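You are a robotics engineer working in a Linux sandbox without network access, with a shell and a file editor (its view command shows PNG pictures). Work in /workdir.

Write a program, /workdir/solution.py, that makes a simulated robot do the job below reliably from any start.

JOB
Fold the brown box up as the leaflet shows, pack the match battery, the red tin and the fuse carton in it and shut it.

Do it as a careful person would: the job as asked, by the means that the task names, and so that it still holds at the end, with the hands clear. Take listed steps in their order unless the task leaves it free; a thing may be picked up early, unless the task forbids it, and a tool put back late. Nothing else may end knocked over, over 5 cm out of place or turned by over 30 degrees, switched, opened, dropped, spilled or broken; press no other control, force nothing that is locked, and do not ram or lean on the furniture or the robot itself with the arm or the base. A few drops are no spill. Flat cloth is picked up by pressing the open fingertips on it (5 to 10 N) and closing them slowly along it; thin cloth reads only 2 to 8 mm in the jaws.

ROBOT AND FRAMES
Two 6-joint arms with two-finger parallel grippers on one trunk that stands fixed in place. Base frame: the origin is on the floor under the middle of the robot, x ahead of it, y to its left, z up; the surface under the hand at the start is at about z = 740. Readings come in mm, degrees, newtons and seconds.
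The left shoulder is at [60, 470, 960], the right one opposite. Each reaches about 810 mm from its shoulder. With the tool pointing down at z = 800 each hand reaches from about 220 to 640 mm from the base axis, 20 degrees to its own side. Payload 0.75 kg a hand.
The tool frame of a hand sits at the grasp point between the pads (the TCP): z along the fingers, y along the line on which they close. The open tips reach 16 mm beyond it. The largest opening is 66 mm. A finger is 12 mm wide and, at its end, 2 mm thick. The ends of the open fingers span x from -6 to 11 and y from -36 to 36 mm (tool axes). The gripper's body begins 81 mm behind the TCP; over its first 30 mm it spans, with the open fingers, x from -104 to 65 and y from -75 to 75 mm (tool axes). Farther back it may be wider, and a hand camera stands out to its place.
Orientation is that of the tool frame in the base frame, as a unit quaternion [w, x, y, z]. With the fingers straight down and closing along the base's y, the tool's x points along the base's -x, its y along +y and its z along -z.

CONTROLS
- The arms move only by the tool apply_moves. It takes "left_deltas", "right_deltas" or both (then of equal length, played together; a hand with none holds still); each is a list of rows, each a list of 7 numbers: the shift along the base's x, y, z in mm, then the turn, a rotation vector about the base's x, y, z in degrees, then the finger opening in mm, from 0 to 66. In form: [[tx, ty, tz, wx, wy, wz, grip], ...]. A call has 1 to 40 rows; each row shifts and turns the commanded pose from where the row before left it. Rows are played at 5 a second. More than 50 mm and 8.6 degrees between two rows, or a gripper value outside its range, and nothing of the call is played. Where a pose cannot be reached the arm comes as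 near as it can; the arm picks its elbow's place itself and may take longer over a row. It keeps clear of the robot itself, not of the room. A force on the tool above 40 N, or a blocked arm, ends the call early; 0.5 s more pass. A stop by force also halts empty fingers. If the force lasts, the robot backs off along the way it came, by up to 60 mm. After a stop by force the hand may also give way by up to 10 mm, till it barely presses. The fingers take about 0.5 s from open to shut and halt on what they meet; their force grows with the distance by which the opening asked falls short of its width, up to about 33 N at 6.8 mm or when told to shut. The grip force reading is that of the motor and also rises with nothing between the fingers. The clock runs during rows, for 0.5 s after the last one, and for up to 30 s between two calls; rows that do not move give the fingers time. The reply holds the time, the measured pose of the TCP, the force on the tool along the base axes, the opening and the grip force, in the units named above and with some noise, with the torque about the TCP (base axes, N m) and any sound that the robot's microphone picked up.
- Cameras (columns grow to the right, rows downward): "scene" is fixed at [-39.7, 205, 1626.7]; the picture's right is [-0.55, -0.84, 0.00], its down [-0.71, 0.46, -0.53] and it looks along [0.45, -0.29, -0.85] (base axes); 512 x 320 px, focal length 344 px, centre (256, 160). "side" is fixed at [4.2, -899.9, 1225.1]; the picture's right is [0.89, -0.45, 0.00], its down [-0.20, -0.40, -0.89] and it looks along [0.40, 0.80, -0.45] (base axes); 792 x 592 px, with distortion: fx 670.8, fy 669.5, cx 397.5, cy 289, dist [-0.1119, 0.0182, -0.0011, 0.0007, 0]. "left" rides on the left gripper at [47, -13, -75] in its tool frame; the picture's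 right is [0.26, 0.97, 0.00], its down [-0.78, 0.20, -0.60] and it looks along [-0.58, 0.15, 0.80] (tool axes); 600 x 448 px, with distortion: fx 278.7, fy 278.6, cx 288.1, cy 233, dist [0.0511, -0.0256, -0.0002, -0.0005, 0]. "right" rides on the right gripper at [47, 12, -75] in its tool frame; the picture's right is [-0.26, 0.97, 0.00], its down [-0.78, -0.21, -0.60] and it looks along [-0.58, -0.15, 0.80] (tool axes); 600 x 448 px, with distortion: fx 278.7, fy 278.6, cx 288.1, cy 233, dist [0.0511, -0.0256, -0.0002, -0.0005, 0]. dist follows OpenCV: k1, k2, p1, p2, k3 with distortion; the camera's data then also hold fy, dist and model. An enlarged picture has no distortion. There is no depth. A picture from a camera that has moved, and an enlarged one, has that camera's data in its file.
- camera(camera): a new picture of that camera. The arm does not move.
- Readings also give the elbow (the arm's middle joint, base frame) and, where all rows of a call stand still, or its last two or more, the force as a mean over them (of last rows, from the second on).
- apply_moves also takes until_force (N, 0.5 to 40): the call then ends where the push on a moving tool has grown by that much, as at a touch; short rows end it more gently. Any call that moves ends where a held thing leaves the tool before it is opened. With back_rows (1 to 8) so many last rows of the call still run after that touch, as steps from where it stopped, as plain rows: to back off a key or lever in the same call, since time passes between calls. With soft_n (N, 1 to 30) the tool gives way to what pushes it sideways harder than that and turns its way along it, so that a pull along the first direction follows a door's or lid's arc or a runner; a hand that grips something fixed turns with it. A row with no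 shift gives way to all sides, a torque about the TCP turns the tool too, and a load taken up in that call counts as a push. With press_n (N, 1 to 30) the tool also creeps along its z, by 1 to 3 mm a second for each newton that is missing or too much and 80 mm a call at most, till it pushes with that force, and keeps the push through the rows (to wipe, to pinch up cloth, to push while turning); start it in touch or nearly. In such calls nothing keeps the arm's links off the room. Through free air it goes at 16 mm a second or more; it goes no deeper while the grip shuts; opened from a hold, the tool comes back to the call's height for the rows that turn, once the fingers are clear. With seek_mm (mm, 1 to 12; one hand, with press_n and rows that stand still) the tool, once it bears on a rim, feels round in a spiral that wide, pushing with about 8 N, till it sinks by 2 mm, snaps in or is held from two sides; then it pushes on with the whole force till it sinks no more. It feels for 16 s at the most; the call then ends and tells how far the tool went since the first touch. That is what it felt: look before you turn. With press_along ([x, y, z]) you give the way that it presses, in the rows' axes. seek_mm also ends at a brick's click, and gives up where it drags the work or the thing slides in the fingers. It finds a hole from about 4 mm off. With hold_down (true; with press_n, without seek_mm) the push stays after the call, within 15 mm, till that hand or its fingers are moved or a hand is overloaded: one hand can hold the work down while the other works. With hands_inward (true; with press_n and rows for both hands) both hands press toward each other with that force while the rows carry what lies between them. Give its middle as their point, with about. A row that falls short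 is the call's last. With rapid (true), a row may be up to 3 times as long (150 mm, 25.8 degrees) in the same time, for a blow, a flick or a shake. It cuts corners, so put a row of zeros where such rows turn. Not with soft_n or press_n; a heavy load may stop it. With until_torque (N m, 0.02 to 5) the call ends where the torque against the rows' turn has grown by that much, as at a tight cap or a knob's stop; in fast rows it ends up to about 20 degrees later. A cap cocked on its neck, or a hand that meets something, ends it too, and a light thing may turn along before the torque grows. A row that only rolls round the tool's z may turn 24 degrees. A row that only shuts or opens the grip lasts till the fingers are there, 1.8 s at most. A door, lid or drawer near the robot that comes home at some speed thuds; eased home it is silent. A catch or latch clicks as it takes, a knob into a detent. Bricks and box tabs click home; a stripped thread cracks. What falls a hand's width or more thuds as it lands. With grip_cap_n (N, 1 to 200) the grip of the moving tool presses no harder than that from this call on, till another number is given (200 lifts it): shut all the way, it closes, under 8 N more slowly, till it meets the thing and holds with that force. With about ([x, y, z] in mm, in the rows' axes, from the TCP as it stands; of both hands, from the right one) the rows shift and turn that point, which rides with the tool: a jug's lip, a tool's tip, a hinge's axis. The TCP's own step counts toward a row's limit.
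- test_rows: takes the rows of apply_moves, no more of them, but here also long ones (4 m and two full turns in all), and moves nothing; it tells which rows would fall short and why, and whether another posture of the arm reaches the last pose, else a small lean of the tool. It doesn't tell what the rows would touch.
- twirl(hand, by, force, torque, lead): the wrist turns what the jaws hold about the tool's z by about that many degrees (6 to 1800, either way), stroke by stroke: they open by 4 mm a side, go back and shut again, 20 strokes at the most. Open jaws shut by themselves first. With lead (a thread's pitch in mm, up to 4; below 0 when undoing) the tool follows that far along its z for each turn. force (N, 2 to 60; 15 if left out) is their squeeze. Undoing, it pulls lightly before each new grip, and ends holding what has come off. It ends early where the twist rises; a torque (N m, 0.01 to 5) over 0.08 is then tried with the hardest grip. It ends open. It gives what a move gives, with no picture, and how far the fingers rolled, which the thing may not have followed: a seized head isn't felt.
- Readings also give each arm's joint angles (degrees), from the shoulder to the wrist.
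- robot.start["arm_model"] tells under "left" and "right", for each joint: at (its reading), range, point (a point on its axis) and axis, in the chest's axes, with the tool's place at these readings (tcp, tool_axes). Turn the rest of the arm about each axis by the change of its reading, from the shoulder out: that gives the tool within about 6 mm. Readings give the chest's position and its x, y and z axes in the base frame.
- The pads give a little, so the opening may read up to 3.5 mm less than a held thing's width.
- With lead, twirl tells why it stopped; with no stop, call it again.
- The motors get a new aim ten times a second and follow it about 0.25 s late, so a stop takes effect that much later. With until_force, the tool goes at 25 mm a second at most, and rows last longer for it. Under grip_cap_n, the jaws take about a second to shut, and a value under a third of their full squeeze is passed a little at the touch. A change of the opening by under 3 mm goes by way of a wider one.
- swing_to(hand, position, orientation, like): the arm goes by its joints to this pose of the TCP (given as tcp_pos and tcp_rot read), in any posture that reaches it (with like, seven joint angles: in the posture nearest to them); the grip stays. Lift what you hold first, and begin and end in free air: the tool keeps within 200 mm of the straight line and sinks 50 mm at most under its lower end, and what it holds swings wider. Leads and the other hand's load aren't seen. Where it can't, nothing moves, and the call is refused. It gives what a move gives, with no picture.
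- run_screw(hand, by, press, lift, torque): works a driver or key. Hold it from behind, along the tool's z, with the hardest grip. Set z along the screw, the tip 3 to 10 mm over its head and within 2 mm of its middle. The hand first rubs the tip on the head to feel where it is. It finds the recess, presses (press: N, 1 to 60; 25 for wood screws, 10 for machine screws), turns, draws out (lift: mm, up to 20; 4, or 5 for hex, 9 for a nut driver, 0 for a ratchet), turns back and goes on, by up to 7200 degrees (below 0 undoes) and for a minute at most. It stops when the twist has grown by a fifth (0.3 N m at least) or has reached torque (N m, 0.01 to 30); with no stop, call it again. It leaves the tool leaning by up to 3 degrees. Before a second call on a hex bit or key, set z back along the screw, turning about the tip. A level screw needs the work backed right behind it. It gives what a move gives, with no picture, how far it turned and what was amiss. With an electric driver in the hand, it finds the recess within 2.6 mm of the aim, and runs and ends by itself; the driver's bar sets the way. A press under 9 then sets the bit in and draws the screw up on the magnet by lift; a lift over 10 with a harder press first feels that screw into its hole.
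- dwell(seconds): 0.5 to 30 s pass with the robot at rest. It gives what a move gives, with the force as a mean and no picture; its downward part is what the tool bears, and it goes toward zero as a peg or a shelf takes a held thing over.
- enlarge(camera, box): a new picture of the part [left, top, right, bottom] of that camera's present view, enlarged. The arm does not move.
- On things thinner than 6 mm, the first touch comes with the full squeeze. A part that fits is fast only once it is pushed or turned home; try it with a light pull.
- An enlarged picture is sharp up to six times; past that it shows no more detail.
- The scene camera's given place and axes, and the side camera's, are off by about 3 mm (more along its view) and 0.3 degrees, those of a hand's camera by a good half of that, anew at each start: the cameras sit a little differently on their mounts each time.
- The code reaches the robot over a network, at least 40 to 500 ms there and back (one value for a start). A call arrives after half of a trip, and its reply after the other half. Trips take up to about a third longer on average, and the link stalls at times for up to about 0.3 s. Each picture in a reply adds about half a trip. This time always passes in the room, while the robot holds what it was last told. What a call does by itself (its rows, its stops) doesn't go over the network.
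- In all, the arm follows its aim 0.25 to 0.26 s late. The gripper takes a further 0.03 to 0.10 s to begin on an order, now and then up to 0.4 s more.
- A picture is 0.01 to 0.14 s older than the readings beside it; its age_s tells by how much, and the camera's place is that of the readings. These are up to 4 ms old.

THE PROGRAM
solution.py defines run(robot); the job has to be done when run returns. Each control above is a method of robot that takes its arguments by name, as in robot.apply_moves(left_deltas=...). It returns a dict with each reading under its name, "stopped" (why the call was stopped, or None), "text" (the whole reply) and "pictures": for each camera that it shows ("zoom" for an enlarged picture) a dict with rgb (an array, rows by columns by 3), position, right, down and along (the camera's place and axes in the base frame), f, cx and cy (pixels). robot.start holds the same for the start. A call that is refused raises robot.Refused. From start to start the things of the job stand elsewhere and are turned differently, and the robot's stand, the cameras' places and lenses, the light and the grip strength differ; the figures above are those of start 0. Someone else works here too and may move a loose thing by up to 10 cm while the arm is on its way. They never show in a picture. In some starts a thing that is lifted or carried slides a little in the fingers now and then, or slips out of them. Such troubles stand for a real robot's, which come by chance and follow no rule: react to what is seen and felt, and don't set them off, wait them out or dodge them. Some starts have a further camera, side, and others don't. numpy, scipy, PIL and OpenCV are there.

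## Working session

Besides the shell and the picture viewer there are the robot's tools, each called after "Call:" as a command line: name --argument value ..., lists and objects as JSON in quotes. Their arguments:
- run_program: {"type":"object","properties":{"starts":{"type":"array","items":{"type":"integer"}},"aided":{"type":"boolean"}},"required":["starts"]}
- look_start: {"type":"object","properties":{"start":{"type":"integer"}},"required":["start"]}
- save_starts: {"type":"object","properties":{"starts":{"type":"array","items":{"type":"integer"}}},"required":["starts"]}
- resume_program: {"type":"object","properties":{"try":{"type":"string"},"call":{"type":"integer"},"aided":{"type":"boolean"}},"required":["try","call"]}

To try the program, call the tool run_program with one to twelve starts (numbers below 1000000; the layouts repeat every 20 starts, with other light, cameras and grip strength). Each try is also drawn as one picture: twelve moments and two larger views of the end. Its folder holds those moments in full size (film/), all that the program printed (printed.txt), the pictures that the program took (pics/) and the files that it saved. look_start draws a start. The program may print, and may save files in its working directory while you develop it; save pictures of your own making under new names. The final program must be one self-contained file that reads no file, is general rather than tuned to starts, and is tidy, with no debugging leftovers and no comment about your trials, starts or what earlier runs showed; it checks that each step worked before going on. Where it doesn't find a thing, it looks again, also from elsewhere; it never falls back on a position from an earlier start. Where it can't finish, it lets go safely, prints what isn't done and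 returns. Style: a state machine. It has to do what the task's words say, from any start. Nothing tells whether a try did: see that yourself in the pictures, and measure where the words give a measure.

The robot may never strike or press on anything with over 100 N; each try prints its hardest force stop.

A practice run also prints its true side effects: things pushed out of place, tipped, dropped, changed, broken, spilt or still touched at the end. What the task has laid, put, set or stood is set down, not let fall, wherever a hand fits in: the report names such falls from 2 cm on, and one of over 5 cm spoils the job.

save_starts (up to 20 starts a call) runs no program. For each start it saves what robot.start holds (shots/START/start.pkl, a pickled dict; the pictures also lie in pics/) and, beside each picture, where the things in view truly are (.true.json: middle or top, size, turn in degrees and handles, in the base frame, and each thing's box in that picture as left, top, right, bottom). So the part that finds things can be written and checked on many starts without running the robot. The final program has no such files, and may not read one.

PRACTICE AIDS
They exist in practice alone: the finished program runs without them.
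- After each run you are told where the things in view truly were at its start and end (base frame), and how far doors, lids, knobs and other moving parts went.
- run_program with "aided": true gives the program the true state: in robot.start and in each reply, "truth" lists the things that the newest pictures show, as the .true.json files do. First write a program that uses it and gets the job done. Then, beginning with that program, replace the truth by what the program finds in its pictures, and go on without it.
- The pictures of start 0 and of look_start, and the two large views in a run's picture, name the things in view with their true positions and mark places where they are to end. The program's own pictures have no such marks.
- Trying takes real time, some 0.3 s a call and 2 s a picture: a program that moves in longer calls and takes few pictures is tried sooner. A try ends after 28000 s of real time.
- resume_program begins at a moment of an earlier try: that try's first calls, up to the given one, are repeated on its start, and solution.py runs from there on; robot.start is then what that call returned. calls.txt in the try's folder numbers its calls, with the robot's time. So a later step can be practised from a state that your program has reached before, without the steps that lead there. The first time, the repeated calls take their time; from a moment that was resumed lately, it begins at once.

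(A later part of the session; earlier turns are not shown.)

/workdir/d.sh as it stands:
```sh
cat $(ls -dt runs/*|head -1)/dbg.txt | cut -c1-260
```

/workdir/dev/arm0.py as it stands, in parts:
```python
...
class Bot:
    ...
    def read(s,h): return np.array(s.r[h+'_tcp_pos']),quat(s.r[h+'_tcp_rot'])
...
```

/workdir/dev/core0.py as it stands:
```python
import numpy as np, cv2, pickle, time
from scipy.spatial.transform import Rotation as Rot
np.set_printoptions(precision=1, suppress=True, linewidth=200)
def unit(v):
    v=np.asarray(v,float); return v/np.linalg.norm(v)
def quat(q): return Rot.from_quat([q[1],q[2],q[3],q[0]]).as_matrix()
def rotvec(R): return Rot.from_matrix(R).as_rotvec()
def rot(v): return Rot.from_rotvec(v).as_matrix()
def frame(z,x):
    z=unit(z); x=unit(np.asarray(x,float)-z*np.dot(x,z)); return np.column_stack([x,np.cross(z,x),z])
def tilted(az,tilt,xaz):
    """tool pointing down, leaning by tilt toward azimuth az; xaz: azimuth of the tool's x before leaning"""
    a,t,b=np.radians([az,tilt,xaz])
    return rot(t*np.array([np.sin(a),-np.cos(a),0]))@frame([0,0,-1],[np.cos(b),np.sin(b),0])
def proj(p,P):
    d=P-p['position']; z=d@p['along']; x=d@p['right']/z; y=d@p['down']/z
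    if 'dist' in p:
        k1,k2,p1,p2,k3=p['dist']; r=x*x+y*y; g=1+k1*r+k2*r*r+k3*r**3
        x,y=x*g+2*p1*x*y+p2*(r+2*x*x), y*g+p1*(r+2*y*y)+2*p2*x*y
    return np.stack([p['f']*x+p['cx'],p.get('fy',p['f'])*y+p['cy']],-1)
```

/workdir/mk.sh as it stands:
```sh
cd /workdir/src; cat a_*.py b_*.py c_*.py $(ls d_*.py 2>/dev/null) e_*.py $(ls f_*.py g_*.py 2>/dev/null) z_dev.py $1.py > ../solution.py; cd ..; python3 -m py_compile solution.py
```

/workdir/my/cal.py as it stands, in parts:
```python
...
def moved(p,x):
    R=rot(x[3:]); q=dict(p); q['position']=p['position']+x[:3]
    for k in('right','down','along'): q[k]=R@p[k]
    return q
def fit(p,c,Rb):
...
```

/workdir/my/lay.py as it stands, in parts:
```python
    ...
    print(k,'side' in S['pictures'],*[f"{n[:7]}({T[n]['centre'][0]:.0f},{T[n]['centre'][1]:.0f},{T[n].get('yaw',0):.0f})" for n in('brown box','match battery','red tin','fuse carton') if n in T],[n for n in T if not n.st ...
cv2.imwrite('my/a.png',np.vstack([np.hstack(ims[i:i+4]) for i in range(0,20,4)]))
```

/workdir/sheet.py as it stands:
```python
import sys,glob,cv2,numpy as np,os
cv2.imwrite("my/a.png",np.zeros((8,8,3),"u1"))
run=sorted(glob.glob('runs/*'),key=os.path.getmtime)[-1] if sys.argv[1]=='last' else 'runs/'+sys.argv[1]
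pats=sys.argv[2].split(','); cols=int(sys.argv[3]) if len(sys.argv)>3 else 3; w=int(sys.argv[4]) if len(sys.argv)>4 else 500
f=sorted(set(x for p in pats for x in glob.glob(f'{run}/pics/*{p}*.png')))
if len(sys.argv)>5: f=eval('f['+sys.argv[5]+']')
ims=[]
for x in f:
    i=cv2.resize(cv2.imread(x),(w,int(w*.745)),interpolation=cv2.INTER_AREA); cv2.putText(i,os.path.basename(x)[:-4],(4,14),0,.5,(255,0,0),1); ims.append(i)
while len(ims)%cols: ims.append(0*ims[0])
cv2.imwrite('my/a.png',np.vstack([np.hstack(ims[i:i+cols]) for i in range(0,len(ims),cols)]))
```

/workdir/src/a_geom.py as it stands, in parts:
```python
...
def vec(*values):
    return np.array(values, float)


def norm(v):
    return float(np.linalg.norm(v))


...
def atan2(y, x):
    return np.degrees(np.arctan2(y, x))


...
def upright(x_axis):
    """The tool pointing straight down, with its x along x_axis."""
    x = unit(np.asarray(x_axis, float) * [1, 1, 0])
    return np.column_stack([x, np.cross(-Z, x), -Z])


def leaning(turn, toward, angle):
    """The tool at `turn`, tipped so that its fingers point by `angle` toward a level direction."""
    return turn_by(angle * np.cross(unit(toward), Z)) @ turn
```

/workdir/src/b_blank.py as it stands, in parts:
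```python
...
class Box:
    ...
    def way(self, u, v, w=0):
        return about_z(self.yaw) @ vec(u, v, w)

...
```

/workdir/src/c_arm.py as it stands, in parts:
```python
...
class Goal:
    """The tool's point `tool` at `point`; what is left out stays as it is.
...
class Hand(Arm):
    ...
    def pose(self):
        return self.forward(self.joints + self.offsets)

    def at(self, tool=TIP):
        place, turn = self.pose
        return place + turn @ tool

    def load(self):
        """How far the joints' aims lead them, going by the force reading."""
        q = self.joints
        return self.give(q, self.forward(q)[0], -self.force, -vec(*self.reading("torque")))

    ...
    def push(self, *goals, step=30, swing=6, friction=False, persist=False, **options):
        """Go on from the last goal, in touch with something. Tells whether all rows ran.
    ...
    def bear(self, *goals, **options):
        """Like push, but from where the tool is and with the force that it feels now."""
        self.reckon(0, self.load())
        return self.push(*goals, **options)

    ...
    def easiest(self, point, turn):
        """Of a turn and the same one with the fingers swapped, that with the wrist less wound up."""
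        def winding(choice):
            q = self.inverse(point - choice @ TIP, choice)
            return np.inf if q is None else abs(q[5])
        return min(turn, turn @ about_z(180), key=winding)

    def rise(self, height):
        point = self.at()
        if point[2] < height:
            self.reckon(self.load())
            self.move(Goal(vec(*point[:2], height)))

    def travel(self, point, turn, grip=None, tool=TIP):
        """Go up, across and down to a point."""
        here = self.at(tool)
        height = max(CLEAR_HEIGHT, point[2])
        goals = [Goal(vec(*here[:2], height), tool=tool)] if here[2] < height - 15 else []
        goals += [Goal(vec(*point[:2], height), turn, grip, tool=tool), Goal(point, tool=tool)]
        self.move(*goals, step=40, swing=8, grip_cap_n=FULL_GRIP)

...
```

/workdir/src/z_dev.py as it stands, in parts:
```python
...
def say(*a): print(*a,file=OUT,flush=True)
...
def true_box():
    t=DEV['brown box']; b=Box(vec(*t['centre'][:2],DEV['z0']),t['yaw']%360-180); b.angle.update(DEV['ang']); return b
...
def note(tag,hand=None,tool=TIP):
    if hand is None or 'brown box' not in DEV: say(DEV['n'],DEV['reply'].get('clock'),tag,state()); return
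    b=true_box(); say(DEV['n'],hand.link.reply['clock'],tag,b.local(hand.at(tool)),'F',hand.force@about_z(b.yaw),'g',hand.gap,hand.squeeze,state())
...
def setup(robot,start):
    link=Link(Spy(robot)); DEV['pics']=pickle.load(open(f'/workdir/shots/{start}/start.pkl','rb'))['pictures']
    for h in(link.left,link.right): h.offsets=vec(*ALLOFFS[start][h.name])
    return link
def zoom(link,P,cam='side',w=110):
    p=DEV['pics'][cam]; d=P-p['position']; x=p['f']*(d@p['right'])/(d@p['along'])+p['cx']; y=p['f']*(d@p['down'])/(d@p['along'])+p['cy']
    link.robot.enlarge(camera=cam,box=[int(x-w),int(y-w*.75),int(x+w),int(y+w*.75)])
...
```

```bash
cd /workdir; ls my dev; grep -n "def proj" -A14 dev/core0.py; sed -n 1,60p my/cal.py
```

```text
dev:
arm0.py
arm1.py
core0.py
e1.py
e10.py
e11.py
e12.py
e13.py
e14.py
e15.py
e16.py
e2.py
e3.py
e4.py
e5.py
e6.py
e7.py
e8.py
e9.py
exp.py
exp1.py
model0.py
prim.py

my:
a.png
cal.py
cal2.py
cal_004_start15.pkl
cal_004_start18.pkl
geo.py
kq.py
kq2.py
lay.py
leaf.png
outl.py
rect.png
rect.py
scenes_a.png
scenes_b.png
stiff.py
stiff2.py
stiff3.py
t.py
top.py
15:def proj(p,P):
16-    d=P-p['position']; z=d@p['along']; x=d@p['right']/z; y=d@p['down']/z
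17-    if 'dist' in p:
18-        k1,k2,p1,p2,k3=p['dist']; r=x*x+y*y; g=1+k1*r+k2*r*r+k3*r**3
19-        x,y=x*g+2*p1*x*y+p2*(r+2*x*x), y*g+p1*(r+2*y*y)+2*p2*x*y
20-    return np.stack([p['f']*x+p['cx'],p.get('fy',p['f'])*y+p['cy']],-1)
import sys
exec(open('dev/core0.py').read());exec(open('dev/model0.py').read())
from scipy.optimize import least_squares
from scipy.ndimage import map_coordinates
def samples():
    P=[];N=[]
    polys=[np.array(v[3],'f4') for v in PANELS.values()]
    for poly in polys:
        for a,b in zip(poly,np.roll(poly,-1,0)):
            L=np.linalg.norm(b-a); t=(b-a)/L; n=np.array([t[1],-t[0]])
            for s in np.arange(2.5,L-2,5):
                p=a+t*s
                if any(cv2.pointPolygonTest(q,tuple(map(float,p+k*n)),False)>=0 for q in polys for k in(1,4,7)): continue
                P.append([*p,0]);N.append([*n,0])
    return np.array(P),np.array(N)
P0,N0=samples()
def moved(p,x):
    R=rot(x[3:]); q=dict(p); q['position']=p['position']+x[:3]
    for k in('right','down','along'): q[k]=R@p[k]
    return q
def fit(p,c,Rb):
    f=cv2.GaussianBlur(p['rgb'].astype('f4'),(0,0),.7); ch=(f[...,0]-f[...,1])/(f[...,0]+f[...,1]+20); br=f[...,0]
    P=P0@Rb.T+c;N=N0@Rb.T
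    P=P+np.outer(np.where(np.einsum('ij,ij->i',p['position']-P,N)>0,-1.5,1.5),[0,0,1])
    Tn=np.cross([0,0,1],N)
    x=np.zeros(6);H,W=ch.shape
    for rad in(45,35,25,15,10,6,4,3,3):
        q=moved(p,x); a=proj(q,P); t=proj(q,P+Tn)-a; n=np.stack([t[:,1],-t[:,0]],1); n/=np.linalg.norm(n,axis=1)[:,None]
        n*=np.sign(np.sum(n*(proj(q,P+N)-a),1))[:,None]
        d=P-q['position']; ok=(d@q['along']>.55*np.linalg.norm(d,axis=1))&(a[:,0]>3)&(a[:,0]<W-4)&(a[:,1]>3)&(a[:,1]<H-4)
        s=np.arange(-rad-6,rad+6.1,.5); g=a[:,None]+n[:,None]*s[None,:,None]
        C=map_coordinates(ch,[g[...,1],g[...,0]],order=1,cval=0); B=map_coordinates(br,[g[...,1],g[...,0]],order=1,cval=0)
        k=np.arange(12,len(s)-12)
        sc=(C[:,k-2]-C[:,k+2])*(C[:,k+6]<-.04)*(C[:,k-10]>.03)*(B[:,k-10]>110)
        j=sc.argmax(1); ok&=sc.max(1)>.04; tg=a+n*s[k][j][:,None]
        if ok.sum()<30: return None
        def res(x): return np.r_[np.sum((proj(moved(p,x),P[ok])-tg[ok])*n[ok],1),x[:3]/20,x[3:]/.1]
        o=least_squares(res,x,loss='cauchy',f_scale=max(.5,rad/6),x_scale=[1,1,1,.005,.005,.005]); x=o.x
    cov=np.linalg.inv(o.jac.T@o.jac)
    return x,ok.sum(),np.median(abs(o.fun)),np.sqrt(np.diag(cov))
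if __name__=='__main__':
  for run in sys.argv[1:]:
    L=pickle.load(open(f'runs/{run}/log.pkl','rb')); T={t['name']:t for t in L['start']['truth']}
    a=np.array(T['brown box front wall']['centre'])-T['brown box lid']['centre']
    c=np.array(T['brown box']['centre'])+[0,0,.4]; Rb=rot([0,0,np.arctan2(a[1],a[0])-np.pi/2]); out=[]
    for l in L['log']:
        h=l['cam']; p=l['reply']['pictures'][h]; r=fit(p,c,Rb)
        if r is None: print('none'); continue
        x,n,e,sd=r; tp=np.array(l['reading'][h+'_tcp_pos']); Rt=quat(l['reading'][h+'_tcp_rot'])
        dt=p['position']+x[:3]+rot(x[3:])@(tp-p['position'])-tp
        print(h[0],n,'%.2f'%e,'sd%.1f'%sd[:3].max(),'dtcp',dt,'drot',np.degrees(x[3:]),'tool',np.degrees(Rt.T@x[3:]),np.round(l['reading'][h+'_joint angles']).astype(int))
        out.append(dict(h=h,x=x,dt=dt,e=e,sd=sd,reading=l['reading'],cmd=l['cmd'],cam={k:v for k,v in p.items() if k!='rgb'}))
    pickle.dump((L['start']['arm_model'],out),open(f'my/cal_{run}.pkl','wb'))
```

```bash
cd /workdir; cat my/rect.py | head -30; python3 -c "
import cv2; print(cv2.imread('my/rect.png').shape)"
```

```text
import json,glob,numpy as np,cv2,pickle
def proj(p,P):
    d=P-p['position']; x=d@p['right']; y=d@p['down']; z=d@p['along']
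    x=x/z;y=y/z
    if 'dist' in p:
        k1,k2,p1,p2,k3=p['dist']; r=x*x+y*y; g=1+k1*r+k2*r*r+k3*r**3
        x,y=x*g+2*p1*x*y+p2*(r+2*x*x), y*g+p1*(r+2*y*y)+2*p2*x*y
    return p['f']*x+p['cx'],p.get('fy',p['f'])*y+p['cy']
out=[]
for s,cam in [(1,'side'),(9,'side'),(16,'side'),(17,'side')]:
    th={}
    for f in glob.glob(f'shots/{s}/pics/*.true.json'):
        for t in json.load(open(f))['things']: th[t['name']]=t
    c=np.array(th['brown box']['centre'])
    a=np.array(th['brown box front wall']['centre'])-np.array(th['brown box lid']['centre'])
    yaw=np.arctan2(a[1],a[0])-np.pi/2
    R=np.array([[np.cos(yaw),-np.sin(yaw),0],[np.sin(yaw),np.cos(yaw),0],[0,0,1]])
    p=pickle.load(open(f'shots/{s}/start.pkl','rb'))['pictures'][cam]
    u,v=np.meshgrid(np.arange(-180,180,.8),np.arange(220,-380,-.8))
    P=np.stack([u,v,0*u+1.5],-1)@R.T+c
    x,y=proj(p,P)
    out.append(cv2.remap(p['rgb'][...,::-1],x.astype('f4'),y.astype('f4'),cv2.INTER_CUBIC))
cv2.imwrite('my/rect.png',np.hstack(out))
(750, 1800, 3)
```

View /workdir/my/rect.png

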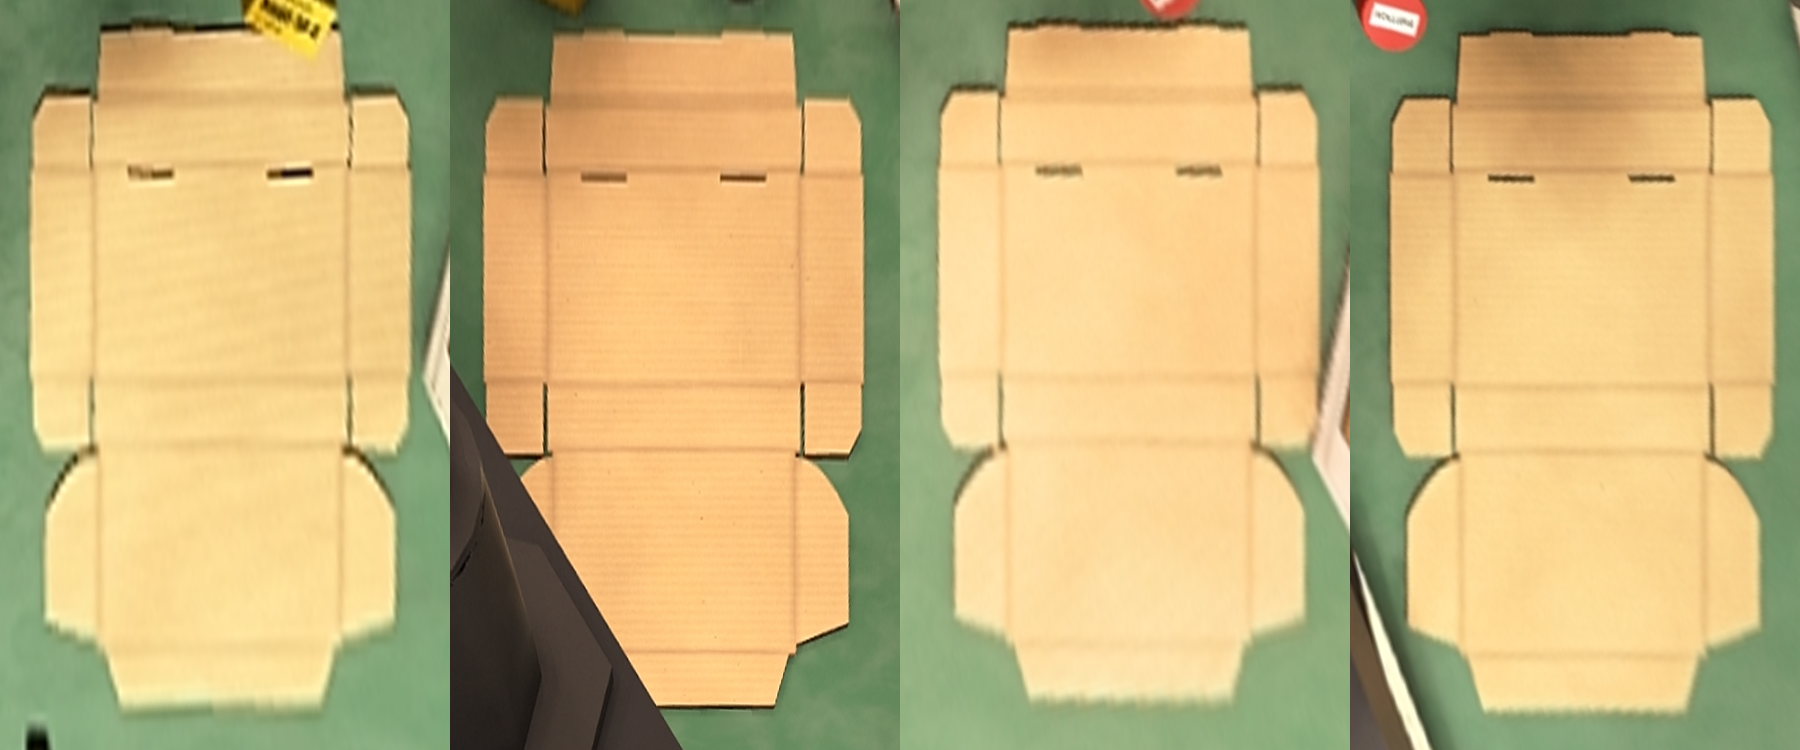

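```bash
cd /workdir; cat > my/slot.py <<'E'
import sys; sys.argv=['x']; __name__='m'
exec(open('my/cal.py').read())
out=[]
for run in('004_start15','004_start18'):
    L=pickle.load(open(f'runs/{run}/log.pkl','rb')); T={t['name']:t for t in L['start']['truth']}
    a=np.array(T['brown box front wall']['centre'])-T['brown box lid']['centre']
    c=np.array(T['brown box']['centre'])+[0,0,.4]; Rb=rot([0,0,np.arctan2(a[1],a[0])-np.pi/2])
    C=[]
    for l in L['log']:
        p=l['reply']['pictures'][l['cam']]; S=Rb@[-56,120,1.5]+c; xy=proj(p,S)
        if 80<xy[0]<520 and 60<xy[1]<380 and (S-p['position'])@p['along']>0: C.append((np.linalg.norm(S-p['position']),id(p),p))
    for d,_,p in sorted(C)[:2]:
        r=fit(p,c,Rb); q=moved(p,r[0]); print(d,r[1:3],Rb.T@(q['position']-c))
        u,v=np.meshgrid(np.arange(-110,-20,.2),np.arange(205,60,-.2)); xy=proj(q,np.stack([u,v,0*u+1.5],-1)@Rb.T+c).astype('f4')
        im=cv2.remap(p['rgb'][...,::-1],xy[...,0],xy[...,1],cv2.INTER_CUBIC).copy()
        for vv in(75,80,86.5,137.5,144.4,194,197.3): y=int((205-vv)/.2); cv2.line(im,(120,y),(200,y),(255,0,0),1); cv2.putText(im,str(vv),(80,y),0,.4,(255,0,0),1)
        out.append(im)
cv2.imwrite('my/a.png',np.hstack(out))
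E
python3 my/slot.py
```

```text
203.1392598063514 (np.int64(139), np.float64(0.02392156277994588)) [ 35.9 196.1 171.9]
211.8748119085885 (np.int64(37), np.float64(0.021498934825482756)) [-13.8  12.3 179.4]
192.7656378220013 (np.int64(104), np.float64(0.043508241875890155)) [ 13.3 180.9 175.5]
200.17424356436564 (np.int64(85), np.float64(0.02033510742233141)) [-44.2 101.  201.2]
```

View /workdir/my/a.png

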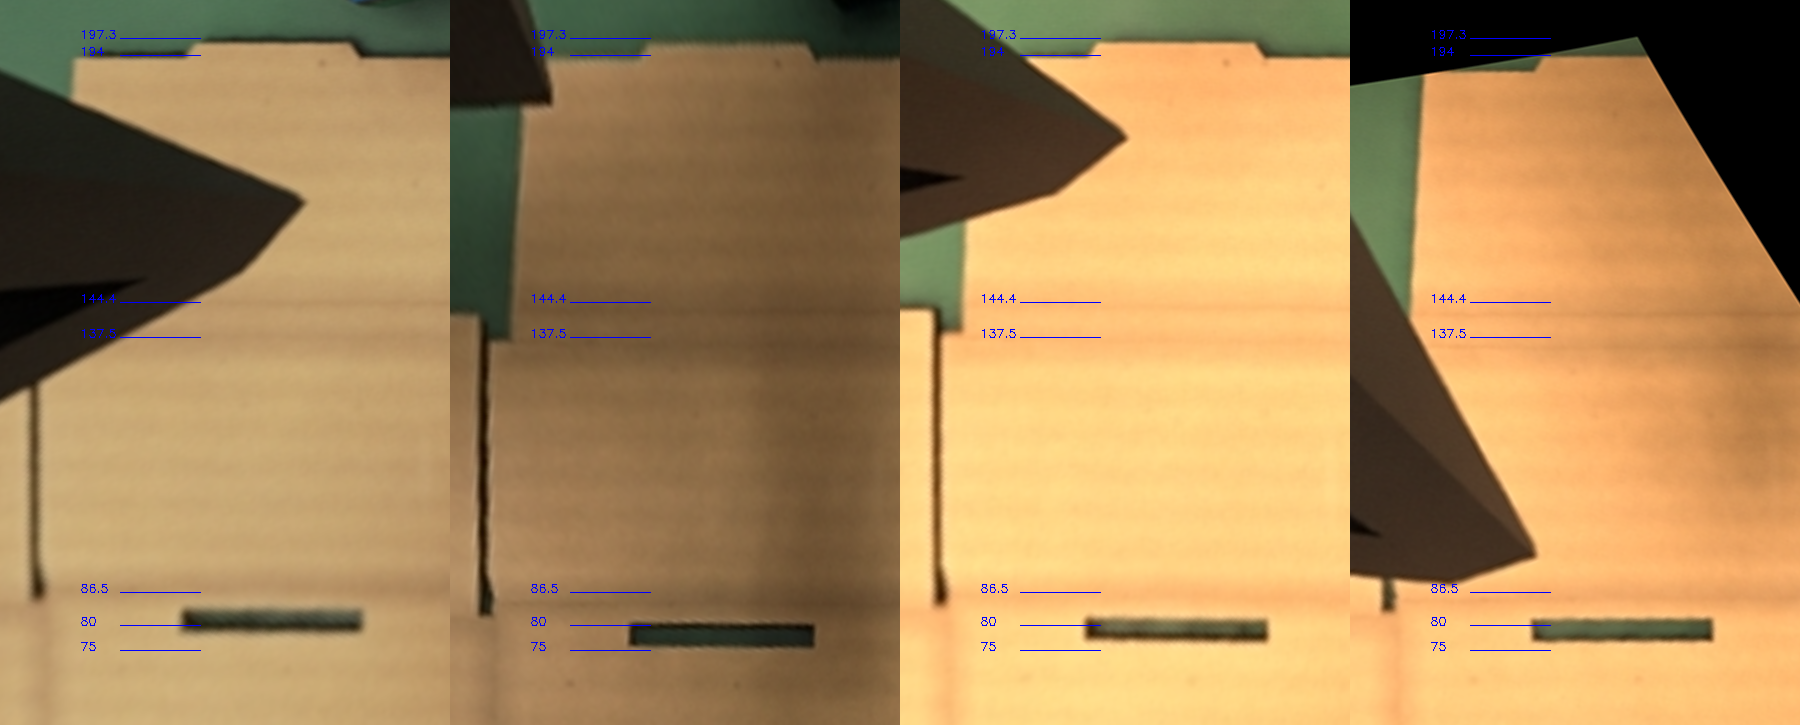

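```bash
cd /workdir; cat > src/t5.py <<'E'
def run(robot):
    link=setup(robot,15); L,R=link.left,link.right; L.grip=0
    look=lambda: link.robot.camera(camera='scene')
    look(); b=true_box(); t=L.pose[1]; p=L.at(); out=b.way(0,1)
    say('lean',atan2(t[:,2]@out,-t[2,2]))
    L.bear(Goal(p,t,force=-10*Z,rows=3),grip_cap_n=200); note('hard',L)
    for a in(3,6,9,12,16):
        L.push(Goal(p,leaning(t,out,a),force=-14*Z,rows=2)); q=L.pose[1]; note('roll %d %.1f'%(a,atan2(q[:,2]@out,-q[2,2])),L)
    L.push(Goal(p,t,force=-5*Z,rows=3),grip_cap_n=6); note('back',L)
    for f in(45,55):
        R.bear(Goal(R.at(),force=-30*Z,rows=2)); R.push(Goal(force=-f*Z)); note('press',R)
    R.bear(Goal(R.at()+10*Z,rows=2)); R.rise(850)
    L.bear(Goal(L.at()+2*Z,grip=20,rows=2),grip_cap_n=200); note('end')
E
sh mk.sh t5
```

```text
(no output)
```

Call:
resume_program --try "053_start15" --call 232 --aided true

```text
start 15: the program crashed; ended at 399 s after 6 calls; force stops 0; side effects: spares box is still touched; spares box front is still touched; spares box roll is still touched; spares box inner is still touched; picture: runs/054_start15/film.png
truly, at the start (base frame, mm): brown box middle [316.0, -6.0, 741.0], turned 174.0 degrees; match battery middle [346.0, 224.0, 749.0], turned -81.0 degrees; brown box inside top [316.0, -8.0, 743.0], turned 174.0 degrees; red tin middle [516.0, 372.0, 751.0], turned 127.0 degrees; fuse carton middle [517.0, 255.0, 750.0], turned 170.0 degrees; brown box right side middle [189.0, 7.0, 741.0], turned to 0.0 degrees (shut 90.0, open 0.0); brown box front wall middle [327.0, 106.0, 741.0], turned to -0.0 degrees (shut 90.0, open 0.0); brown box back wall middle [304.0, -118.0, 741.0], turned to -0.0 degrees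 (shut 90.0, open 0.0); brown box wall top middle [330.0, 134.0, 741.0], turned to -0.0 degrees (shut 90.0, open 0.0); brown box right front ear middle [201.0, 119.0, 741.0], turned to -0.0 degrees (shut 90.0, open 0.0); brown box right back ear middle [178.0, -104.0, 741.0], turned to 0.0 degrees (shut 90.0, open 0.0); brown box left side middle [442.0, -19.0, 741.0], turned to 0.0 degrees (shut 90.0, open 0.0); brown box inner wall middle [333.0, 163.0, 741.0], turned to -0.0 degrees (shut 90.0, open 0.0); brown box left front ear middle [453.0, 93.0, 741.0], turned to -0.0 degrees (shut 90.0, open 0.0); brown box left back ear middle [431.0, -130.0, 741.0], turned to 0.0 degrees (shut 90.0, open 0.0); brown box lid middle [294.0, -224.0, 741.0], turned to 0.0 degrees (shut 90.0, open 0.0)
truly, at the end (base frame, mm): brown box middle [351.0, -60.0, 741.0], turned -175.0 degrees; match battery middle [346.0, 224.0, 749.0], turned -81.0 degrees; red tin middle [516.0, 372.0, 751.0], turned 127.0 degrees; fuse carton middle [517.0, 255.0, 750.0], turned 170.0 degrees; brown box front wall middle [343.0, 26.0, 767.0], turned to 90.5 degrees (shut 90.0, open 0.0); brown box inner wall middle [344.0, 20.0, 769.0], turned to 107.1 degrees (shut 90.0, open 0.0); brown box wall top middle [344.0, 22.0, 793.0], turned to 73.2 degrees (shut 90.0, open 0.0); brown box right side middle [249.0, -69.0, 767.0], turned to 88.5 degrees (shut 90.0, open 0.0); brown box left side middle [453.0, -51.0, 767.0], turned to 88.5 degrees (shut 90.0, open 0.0); brown box right back ear middle [285.0, -153.0, 768.0], turned to 82.8 degrees (shut 90.0, open 0.0); brown box left back ear middle [432.0, -140.0, 768.0], turned to 82.2 degrees (shut 90.0, open 0.0); brown box back wall middle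 [361.0, -172.0, 741.0], turned to 0.1 degrees (shut 90.0, open 0.0); brown box lid middle [370.0, -278.0, 742.0], turned to -0.1 degrees (shut 90.0, open 0.0); brown box right lid wing middle [254.0, -292.0, 742.0], turned to 0.1 degrees (shut 90.0, open 0.0); brown box left lid wing middle [487.0, -271.0, 742.0], turned to 0.6 degrees (shut 90.0, open 0.0); leaflet middle [740.0, -21.0, 873.0], turned -90.0 degrees
truly, parts that move: brown box right side turns from 90 (shut) to 0 (open) degrees: 0 at the start, 0 to 88.5 on the way, 88.5 at the end; brown box front wall turns from 90 (shut) to 0 (open) degrees: -0 at the start, -0 to 90.5 on the way, 90.5 at the end; brown box back wall turns from 90 (shut) to 0 (open) degrees: -0 at the start, -0 to 0.6 on the way, 0.1 at the end; brown box wall top turns from 90 (shut) to 0 (open) degrees: -0 at the start, -0 to 73.2 on the way, 73.2 at the end; brown box right front ear turns from 90 (shut) to 0 (open) degrees: -0 at the start, -0 to 90 on the way, 90 at the end; brown box right back ear turns from 90 (shut) to 0 (open) degrees: 0 at the start, 0 to 83.1 on the way, 82.8 at the end; brown box left side turns from 90 (shut) to 0 (open) degrees: 0 at the start, 0 to 88.5 on the way, 88.5 at the end; brown box inner wall turns from 90 (shut) to 0 (open) degrees: -0 at the start, -0 to 121.3 on the way, 107.1 at the end
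Traceback (most recent call last):
  File "solution.py", line 826, in run
    L.push(Goal(p,leaning(t,out,a),force=-14*Z,rows=2)); q=L.pose[1]; note('roll %d %.1f'%(a,atan2(q[:,2]@out,-q[2,2])),L)
    ~~~~~~^^^^^^^^^^^^^^^^^^^^^^^^^^^^^^^^^^^^^^^^^^^^^
  File "solution.py", line 382, in push
    rows, owners = self.rows(goals, step, swing, friction)
                   ~~~~~~~~~^^^^^^^^^^^^^^^^^^^^^^^^^^^^^^
  File "solution.py", line 355, in rows
    for part, q in list(self.steps(goal, step, swing)):
                   ~~~~^^^^^^^^^^^^^^^^^^^^^^^^^^^^^^^
  File "solution.py", line 335, in steps
    raise Trouble(f"the {self.name} hand cannot reach {np.round(point1)}")
<run_path>.Trouble: the left hand cannot reach [387.  31. 744.]
```

```bash
cd /workdir; sh d.sh | grep -v '^('
```

```text
lean 3.5147935654170777
2 394.9 hard [46.4 85.9  5.9] F [-1.8  2.9  6.3] g 8.2 33.1 nfe:90 front:90 inner:116 top:64 ns:88 fs:88 nbe:83 fbe:82 | 350 -59 6
3 396.0 roll 3 6.4 [46.3 86.1  5.6] F [-5.2 10.8 11.5] g 8.8 33.4 nfe:90 front:90 inner:113 top:67 ns:88 fs:88 nbe:83 fbe:82 | 350 -59 6
4 397.0 roll 6 9.2 [46.2 86.9  5.3] F [-9.  15.3 12.3] g 10.3 33.1 nfe:90 front:90 inner:109 top:71 ns:88 fs:88 nbe:83 fbe:82 | 350 -59 6
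5 398.1 roll 9 12.1 [44.5 87.8  5.8] F [-9.1 17.8 12.4] g 12.7 33.1 nfe:90 front:90 inner:107 top:73 ns:88 fs:88 nbe:83 fbe:82 | 351 -59 5
6 399.1 roll 12 13.7 [45.2 88.8  6.2] F [-7.6 16.7 11.3] g 14.3 32.8 nfe:90 front:90 inner:107 top:73 ns:88 fs:88 nbe:83 fbe:82 | 351 -60 5
```

```bash
cd /workdir; cat > src/t5.py <<'E'
def run(robot):
    link=setup(robot,15); L,R=link.left,link.right; L.grip=0
    look=lambda: link.robot.camera(camera='scene')
    look(); b=true_box(); out=b.way(0,1); t=L.easiest(L.at(),upright(b.way(1,0))); p=b.at(46,84,7)
    def show(k): q=L.pose[1]; note(k+' %.1f'%(atan2(q[:,2]@out,-q[2,2])),L)
    for k in range(2):
        L.bear(Goal(p,rows=3),grip_cap_n=8); show('light')
        L.push(Goal(p,leaning(t,out,-6),rows=4)); show('back')
        L.push(Goal(rows=3),grip_cap_n=200); show('hard')
        for a in(-3,0,3,6,9):
            L.push(Goal(p,leaning(t,out,a),force=-10*Z,rows=2)); show('roll')
        if k==0: R.bear(Goal(R.at()+10*Z,rows=2)); R.rise(850); show('free')
    L.bear(Goal(L.at()+2*Z,t,grip=20,rows=3),grip_cap_n=200); note('end')
E
sh mk.sh t5
```

```text
(no output)
```

Call:
resume_program --try "054_start15" --call 237 --aided true

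```text
start 15: the program ran to its end; ended at 420 s after 20 calls; force stops 0; side effects: spares box is still touched; spares box inner is still touched; picture: runs/055_start15/film.png
truly, at the start (base frame, mm): brown box middle [316.0, -6.0, 741.0], turned 174.0 degrees; match battery middle [346.0, 224.0, 749.0], turned -81.0 degrees; brown box inside top [316.0, -8.0, 743.0], turned 174.0 degrees; red tin middle [516.0, 372.0, 751.0], turned 127.0 degrees; fuse carton middle [517.0, 255.0, 750.0], turned 170.0 degrees; brown box right side middle [189.0, 7.0, 741.0], turned to 0.0 degrees (shut 90.0, open 0.0); brown box front wall middle [327.0, 106.0, 741.0], turned to -0.0 degrees (shut 90.0, open 0.0); brown box back wall middle [304.0, -118.0, 741.0], turned to -0.0 degrees (shut 90.0, open 0.0); brown box wall top middle [330.0, 134.0, 741.0], turned to -0.0 degrees (shut 90.0, open 0.0); brown box right front ear middle [201.0, 119.0, 741.0], turned to -0.0 degrees (shut 90.0, open 0.0); brown box right back ear middle [178.0, -104.0, 741.0], turned to 0.0 degrees (shut 90.0, open 0.0); brown box left side middle [442.0, -19.0, 741.0], turned to 0.0 degrees (shut 90.0, open 0.0); brown box inner wall middle [333.0, 163.0, 741.0], turned to -0.0 degrees (shut 90.0, open 0.0); brown box left front ear middle [453.0, 93.0, 741.0], turned to -0.0 degrees (shut 90.0, open 0.0); brown box left back ear middle [431.0, -130.0, 741.0], turned to 0.0 degrees (shut 90.0, open 0.0); brown box lid middle [294.0, -224.0, 741.0], turned to 0.0 degrees (shut 90.0, open 0.0)
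truly, at the end (base frame, mm): brown box middle [350.0, -63.0, 743.0], turned -175.0 degrees; match battery middle [346.0, 224.0, 749.0], turned -81.0 degrees; red tin middle [516.0, 372.0, 751.0], turned 127.0 degrees; fuse carton middle [517.0, 255.0, 750.0], turned 170.0 degrees; brown box front wall middle [343.0, 24.0, 767.0], turned to 89.9 degrees (shut 90.0, open 0.0); brown box inner wall middle [344.0, 17.0, 769.0], turned to 105.3 degrees (shut 90.0, open 0.0); brown box wall top middle [344.0, 21.0, 793.0], turned to 75.0 degrees (shut 90.0, open 0.0); brown box left side middle [452.0, -55.0, 769.0], turned to 88.6 degrees (shut 90.0, open 0.0); brown box right side middle [249.0, -71.0, 769.0], turned to 88.6 degrees (shut 90.0, open 0.0); brown box left back ear middle [431.0, -144.0, 771.0], turned to 82.2 degrees (shut 90.0, open 0.0); brown box right back ear middle [284.0, -155.0, 771.0], turned to 82.8 degrees (shut 90.0, open 0.0); brown box back wall middle [359.0, -175.0, 745.0], turned to -1.6 degrees (shut 90.0, open 0.0); brown box lid middle [368.0, -282.0, 744.0], turned to -0.5 degrees (shut 90.0, open 0.0); brown box left lid wing middle [485.0, -276.0, 744.0], turned to 0.6 degrees (shut 90.0, open 0.0); brown box right lid wing middle [252.0, -295.0, 744.0], turned to 0.1 degrees (shut 90.0, open 0.0); leaflet middle [740.0, -21.0, 873.0], turned -90.0 degrees
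truly, parts that move: brown box right side turns from 90 (shut) to 0 (open) degrees: 0 at the start, 0 to 88.6 on the way, 88.6 at the end; brown box front wall turns from 90 (shut) to 0 (open) degrees: -0 at the start, -0 to 90.5 on the way, 89.9 at the end; brown box back wall turns from 90 (shut) to 0 (open) degrees: -0 at the start, -1.9 to 0.6 on the way, -1.6 at the end; brown box wall top turns from 90 (shut) to 0 (open) degrees: -0 at the start, -0 to 75 on the way, 75 at the end; brown box right front ear turns from 90 (shut) to 0 (open) degrees: -0 at the start, -0 to -0 on the way, -0 at the end; brown box right back ear turns from 90 (shut) to 0 (open) degrees: 0 at the start, 0 to 82.8 on the way, 82.8 at the end; brown box left side turns from 90 (shut) to 0 (open) degrees: 0 at the start, 0 to 88.6 on the way, 88.6 at the end; brown box inner wall turns from 90 (shut) to 0 (open) degrees: -0 at the start, -0 to 116.4 on the way, 105.3 at the end
```

```bash
cd /workdir; sh d.sh | grep -v '^('
```

```text
2 400.0 light 13.2 [44.7 89.6  6.3] F [-7.8 15.7  3.4] g 13.9 7.4 front:90 inner:107 top:73 ns:88 fs:88 nbe:83 fbe:82 | 351 -60 5
   >> stopped in row 4 (left hand): the held thing left the tool; the commanded pose is now the measured one
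3 401.3 back 5.7 [44.4 86.4  5.2] F [-4.8  9.6 -0.1] g 9.3 8.2 front:90 inner:106 top:75 ns:89 fs:89 nbe:83 fbe:82 | 351 -59 5
4 402.6 hard 6.0 [44.6 86.4  5.1] F [  5.4 -11.3   4.6] g 8.7 32.9 front:90 inner:106 top:74 ns:89 fs:89 nbe:83 fbe:82 | 351 -59 5
5 403.6 roll -1.6 [46.2 85.1  5. ] F [ 4.1 -9.9 11.5] g 8.2 32.9 front:90 inner:106 top:74 ns:89 fs:89 nbe:83 fbe:82 back:-2 | 351 -58 6 tilt 3
6 404.6 roll 1.2 [46.  85.8  4.8] F [-5.   5.   9.3] g 8.2 33.1 front:90 inner:106 top:74 ns:89 fs:89 nbe:83 fbe:82 | 349 -55 5
7 405.6 roll 4.0 [45.6 86.   4.8] F [-4.5  7.5 11. ] g 8.3 33.0 front:90 inner:106 top:74 ns:89 fs:89 nbe:83 fbe:82 | 349 -55 5
8 406.7 roll 7.0 [46.1 86.1  5.3] F [-6.8 10.1 11. ] g 8.8 33.1 front:90 inner:106 top:74 ns:89 fs:89 nbe:83 fbe:82 | 349 -55 5
9 407.7 roll 9.2 [45.5 86.8  6.9] F [-7.1 11.4 10.7] g 10.0 33.0 front:90 inner:106 top:74 ns:89 fs:89 nbe:83 fbe:82 | 351 -57 4 tilt 1
11 409.8 free 9.2 [45.5 86.8  7. ] F [-4.   7.6 10.3] g 10.0 32.9 front:90 inner:106 top:74 ns:89 fs:89 nbe:83 fbe:82 | 351 -57 4 tilt 1
12 411.0 light 9.8 [44.7 87.6  6.7] F [-5.  9.  3.] g 11.4 6.5 front:90 inner:107 top:74 ns:88 fs:88 nbe:83 fbe:82 | 350 -60 5 tilt 1
13 412.7 back -5.7 [45.  85.1  5. ] F [ 4.4 -5.7  5. ] g 8.6 6.2 front:90 inner:106 top:74 ns:89 fs:88 nbe:83 fbe:82 back:-2 | 350 -60 5 tilt 7
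14 413.9 hard -5.8 [45.  85.   5.1] F [-0.4 -0.5  3.9] g 8.0 32.7 front:90 inner:106 top:74 ns:88 fs:88 nbe:83 fbe:82 back:-2 | 350 -60 5 tilt 7
15 415.0 roll -3.1 [44.9 84.9  4.6] F [-1.3  3.3  9. ] g 8.0 33.0 front:90 inner:106 top:74 ns:88 fs:88 nbe:83 fbe:82 back:-2 | 349 -58 5 tilt 4
16 416.0 roll 0.4 [44.8 85.   4.6] F [-3.6  7.  12. ] g 8.0 33.4 front:90 inner:106 top:74 ns:88 fs:88 nbe:83 fbe:82 | 349 -58 5 tilt 1
17 417.1 roll 3.1 [44.9 85.1  4.7] F [-4.2  7.1 11.6] g 8.2 33.0 front:90 inner:106 top:74 ns:88 fs:88 nbe:83 fbe:82 | 349 -58 5
18 418.2 roll 6.3 [44.9 85.5  5. ] F [-5.9 12.1 12.7] g 8.9 33.3 front:90 inner:106 top:74 ns:89 fs:89 nbe:83 fbe:82 | 349 -58 5
19 419.2 roll 7.8 [44.  86.9  5.5] F [-4.9 10.7 11.2] g 9.1 33.3 front:90 inner:106 top:74 ns:89 fs:89 nbe:83 fbe:82 | 350 -60 4
20 420.4 end front:90 inner:105 top:75 ns:89 fs:89 nbe:83 fbe:82 back:-2 | 350 -63 5 tilt 1
```

```bash
cd /workdir; cat > src/t5.py <<'E'
def run(robot):
    link=setup(robot,15); L,R=link.left,link.right; L.grip=0
    look=lambda: link.robot.camera(camera='scene')
    look(); b=true_box(); out=b.way(0,1); t=L.easiest(L.at(),upright(b.way(1,0))); p=b.at(46,85,6)
    def show(k): q=L.pose[1]; note(k+' %.1f'%(atan2(q[:,2]@out,-q[2,2])),L); say([k for k in link.reply if not k.startswith(('left','right'))],link.reply['text'][-90:].replace('\n','|'))
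    R.bear(Goal(R.at()+10*Z,rows=2)); R.rise(850); show('free')
    L.push(Goal(p,leaning(t,out,-3),rows=4)); show('back')
    L.push(Goal(rows=3),grip_cap_n=200); show('hard')
    for a in(0,3,6,9,11):
        L.push(Goal(p,leaning(t,out,a),force=-10*Z,rows=2)); show('roll')
    L.bear(Goal(L.at()+2*Z,t,rows=3),Goal(grip=30,rows=3),grip_cap_n=200); note('end')
    L.rise(850); L.travel(vec(300,250,900),upright(-Y)); note('end')
    zoom(link,true_box().at(0,70,40))
    R.travel(b.at(0,-40,40),leaning(upright(b.way(0,-1)),out,25),66); link.robot.camera(camera='right')
E
sh mk.sh t5
```

```text
(no output)
```

Call:
resume_program --try "053_start15" --call 232 --aided true

```text
start 15: the program ran to its end; ended at 415 s after 16 calls; force stops 1, the hardest at 40 N; side effects: spares box is still touched; spares box inner is still touched; picture: runs/056_start15/film.png
truly, at the start (base frame, mm): brown box middle [316.0, -6.0, 741.0], turned 174.0 degrees; match battery middle [346.0, 224.0, 749.0], turned -81.0 degrees; brown box inside top [316.0, -8.0, 743.0], turned 174.0 degrees; red tin middle [516.0, 372.0, 751.0], turned 127.0 degrees; fuse carton middle [517.0, 255.0, 750.0], turned 170.0 degrees; brown box right side middle [189.0, 7.0, 741.0], turned to 0.0 degrees (shut 90.0, open 0.0); brown box front wall middle [327.0, 106.0, 741.0], turned to -0.0 degrees (shut 90.0, open 0.0); brown box back wall middle [304.0, -118.0, 741.0], turned to -0.0 degrees (shut 90.0, open 0.0); brown box wall top middle [330.0, 134.0, 741.0], turned to -0.0 degrees (shut 90.0, open 0.0); brown box right front ear middle [201.0, 119.0, 741.0], turned to -0.0 degrees (shut 90.0, open 0.0); brown box right back ear middle [178.0, -104.0, 741.0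], turned to 0.0 degrees (shut 90.0, open 0.0); brown box left side middle [442.0, -19.0, 741.0], turned to 0.0 degrees (shut 90.0, open 0.0); brown box inner wall middle [333.0, 163.0, 741.0], turned to -0.0 degrees (shut 90.0, open 0.0); brown box left front ear middle [453.0, 93.0, 741.0], turned to -0.0 degrees (shut 90.0, open 0.0); brown box left back ear middle [431.0, -130.0, 741.0], turned to 0.0 degrees (shut 90.0, open 0.0); brown box lid middle [294.0, -224.0, 741.0], turned to 0.0 degrees (shut 90.0, open 0.0)
truly, at the end (base frame, mm): brown box middle [373.0, -44.0, 808.0], turned -172.0 degrees; match battery middle [346.0, 224.0, 749.0], turned -81.0 degrees; brown box inside top [373.0, -46.0, 809.0], turned -172.0 degrees; red tin middle [516.0, 372.0, 751.0], turned 127.0 degrees; fuse carton middle [517.0, 255.0, 750.0], turned 170.0 degrees; brown box left front ear middle [411.0, 37.0, 879.0], turned to 89.6 degrees (shut 90.0, open 0.0); brown box front wall middle [345.0, 31.0, 850.0], turned to 90.1 degrees (shut 90.0, open 0.0); brown box inner wall middle [345.0, 25.0, 851.0], turned to 114.1 degrees (shut 90.0, open 0.0); brown box wall top middle [336.0, 21.0, 873.0], turned to 65.9 degrees (shut 90.0, open 0.0); brown box right back ear middle [316.0, -143.0, 784.0], turned to 82.8 degrees (shut 90.0, open 0.0); brown box back wall middle [396.0, -152.0, 790.0], turned to 13.1 degrees (shut 90.0, open 0.0); brown box right side middle [271.0, -63.0, 790.0], turned to 88.2 degrees (shut 90.0, open 0.0); brown box left back ear middle [450.0, -125.0, 843.0], turned to 82.2 degrees (shut 90.0, open 0.0); brown box left side middle [457.0, -39.0, 872.0], turned to 88.1 degrees (shut 90.0, open 0.0); brown box lid middle [407.0, -258.0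, 796.0], turned to 5.7 degrees (shut 90.0, open 0.0); brown box right lid wing middle [300.0, -275.0, 751.0], turned to 5.2 degrees (shut 90.0, open 0.0)
truly, parts that move: brown box right side turns from 90 (shut) to 0 (open) degrees: 0 at the start, 0 to 88.2 on the way, 88.2 at the end; brown box front wall turns from 90 (shut) to 0 (open) degrees: -0 at the start, -0 to 90.5 on the way, 90.1 at the end; brown box back wall turns from 90 (shut) to 0 (open) degrees: -0 at the start, -2.7 to 13.1 on the way, 13.1 at the end; brown box wall top turns from 90 (shut) to 0 (open) degrees: -0 at the start, -0 to 66.1 on the way, 65.9 at the end; brown box right front ear turns from 90 (shut) to 0 (open) degrees: -0 at the start, -0 to -0 on the way, -0 at the end; brown box right back ear turns from 90 (shut) to 0 (open) degrees: 0 at the start, 0 to 82.8 on the way, 82.8 at the end; brown box left side turns from 90 (shut) to 0 (open) degrees: 0 at the start, 0 to 88.2 on the way, 88.1 at the end; brown box inner wall turns from 90 (shut) to 0 (open) degrees: -0 at the start, -0 to 116.4 on the way, 114.1 at the end
```

```bash
cd /workdir; sh d.sh | grep -v '^('; python3 sheet.py last zoom,right 2 700 -2:
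```

```text
3 395.7 free 3.5 [46.3 85.7  6. ] F [-0.1  0.9  5.3] g 9.1 7.3 front:90 inner:116 top:64 ns:88 fs:88 nbe:83 fbe:82 | 350 -59 6
['stopped', 'text', 'clock', 'chest position', 'chest axes', 'truth', 'pictures'] [-0.0, -0.1, 960.1]|chest axes: [[1.0, 0.0, 0.0001], [0.0, 1.0, 0.0], [-0.0001, 0.0, 1.0]]
4 397.1 back -2.6 [46.  85.2  5.8] F [ 3.8 -6.2  3.4] g 9.2 7.5 front:90 inner:116 top:64 ns:88 fs:88 nbe:83 fbe:82 | 351 -60 6
['stopped', 'text', 'clock', 'chest position', 'chest axes', 'truth', 'pictures'] [-0.0, -0.1, 960.1]|chest axes: [[1.0, 0.0, 0.0001], [0.0, 1.0, 0.0], [-0.0001, 0.0, 1.0]]
5 398.4 hard -2.7 [46.1 85.2  5.8] F [ 2.3 -2.7  1.4] g 8.5 32.8 front:90 inner:116 top:64 ns:88 fs:88 nbe:83 fbe:82 | 351 -60 6
['stopped', 'text', 'clock', 'chest position', 'chest axes', 'truth', 'pictures'] sition: [0.1, -0.1, 960.1]|chest axes: [[1.0, 0.0, 0.0], [0.0, 1.0, 0.0], [0.0, 0.0, 1.0]]
6 399.5 roll 0.1 [46.  85.2  5.6] F [-4.9  6.6  6.6] g 8.5 33.1 front:90 inner:115 top:64 ns:88 fs:88 nbe:83 fbe:82 | 351 -58 6
['stopped', 'text', 'clock', 'chest position', 'chest axes', 'truth', 'pictures'] [-0.0, -0.1, 960.1]|chest axes: [[1.0, 0.0, 0.0001], [0.0, 1.0, 0.0], [-0.0001, 0.0, 1.0]]
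7 400.5 roll 2.7 [45.9 85.4  5.6] F [-5.3  9.5  8.3] g 8.6 32.9 front:90 inner:115 top:65 ns:88 fs:88 nbe:83 fbe:82 | 351 -58 6
['stopped', 'text', 'clock', 'chest position', 'chest axes', 'truth', 'pictures'] [-0.0, -0.1, 960.1]|chest axes: [[1.0, 0.0, 0.0001], [0.0, 1.0, 0.0], [-0.0001, 0.0, 1.0]]
8 401.6 roll 5.7 [45.7 85.6  5.8] F [-4.9 10.1  8.9] g 8.6 33.2 front:90 inner:115 top:65 ns:88 fs:88 nbe:83 fbe:82 | 351 -58 6
['stopped', 'text', 'clock', 'chest position', 'chest axes', 'truth', 'pictures'] [-0.0, -0.1, 960.1]|chest axes: [[1.0, 0.0, 0.0001], [0.0, 1.0, 0.0], [-0.0001, 0.0, 1.0]]
9 402.6 roll 8.3 [44.3 86.7  8.2] F [-5.2 12.1  9.2] g 8.9 33.5 front:90 inner:114 top:66 ns:88 fs:88 nbe:83 fbe:82 back:1 | 353 -60 5 tilt 1
['stopped', 'text', 'clock', 'chest position', 'chest axes', 'truth', 'pictures']  0.0, 960.1]|chest axes: [[1.0, 0.0, 0.0001], [0.0, 1.0, -0.0001], [-0.0001, 0.0001, 1.0]]
10 403.6 roll 8.9 [44.6 86.3  9.7] F [-6.3 11.7  8.9] g 9.0 33.1 front:90 inner:114 top:66 ns:88 fs:88 nbe:83 fbe:82 back:1 | 353 -60 5 tilt 1
['stopped', 'text', 'clock', 'chest position', 'chest axes', 'truth', 'pictures']  0.0, 960.1]|chest axes: [[1.0, 0.0, 0.0001], [0.0, 1.0, -0.0001], [-0.0001, 0.0001, 1.0]]
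11 405.7 end front:90 inner:114 top:66 ns:88 fs:88 nbe:83 fbe:82 | 353 -67 6
   >> stopped in row 5 (left hand): the force on the tool passed its limit at 40 N (the readings are from after the stop); the commanded pose is now the measured one
13 408.5 end front:90 inner:116 top:64 ns:88 fs:88 nbe:83 fbe:82 back:-2 lid:-1 nw:1 | 362 -52 7 tilt 23
```

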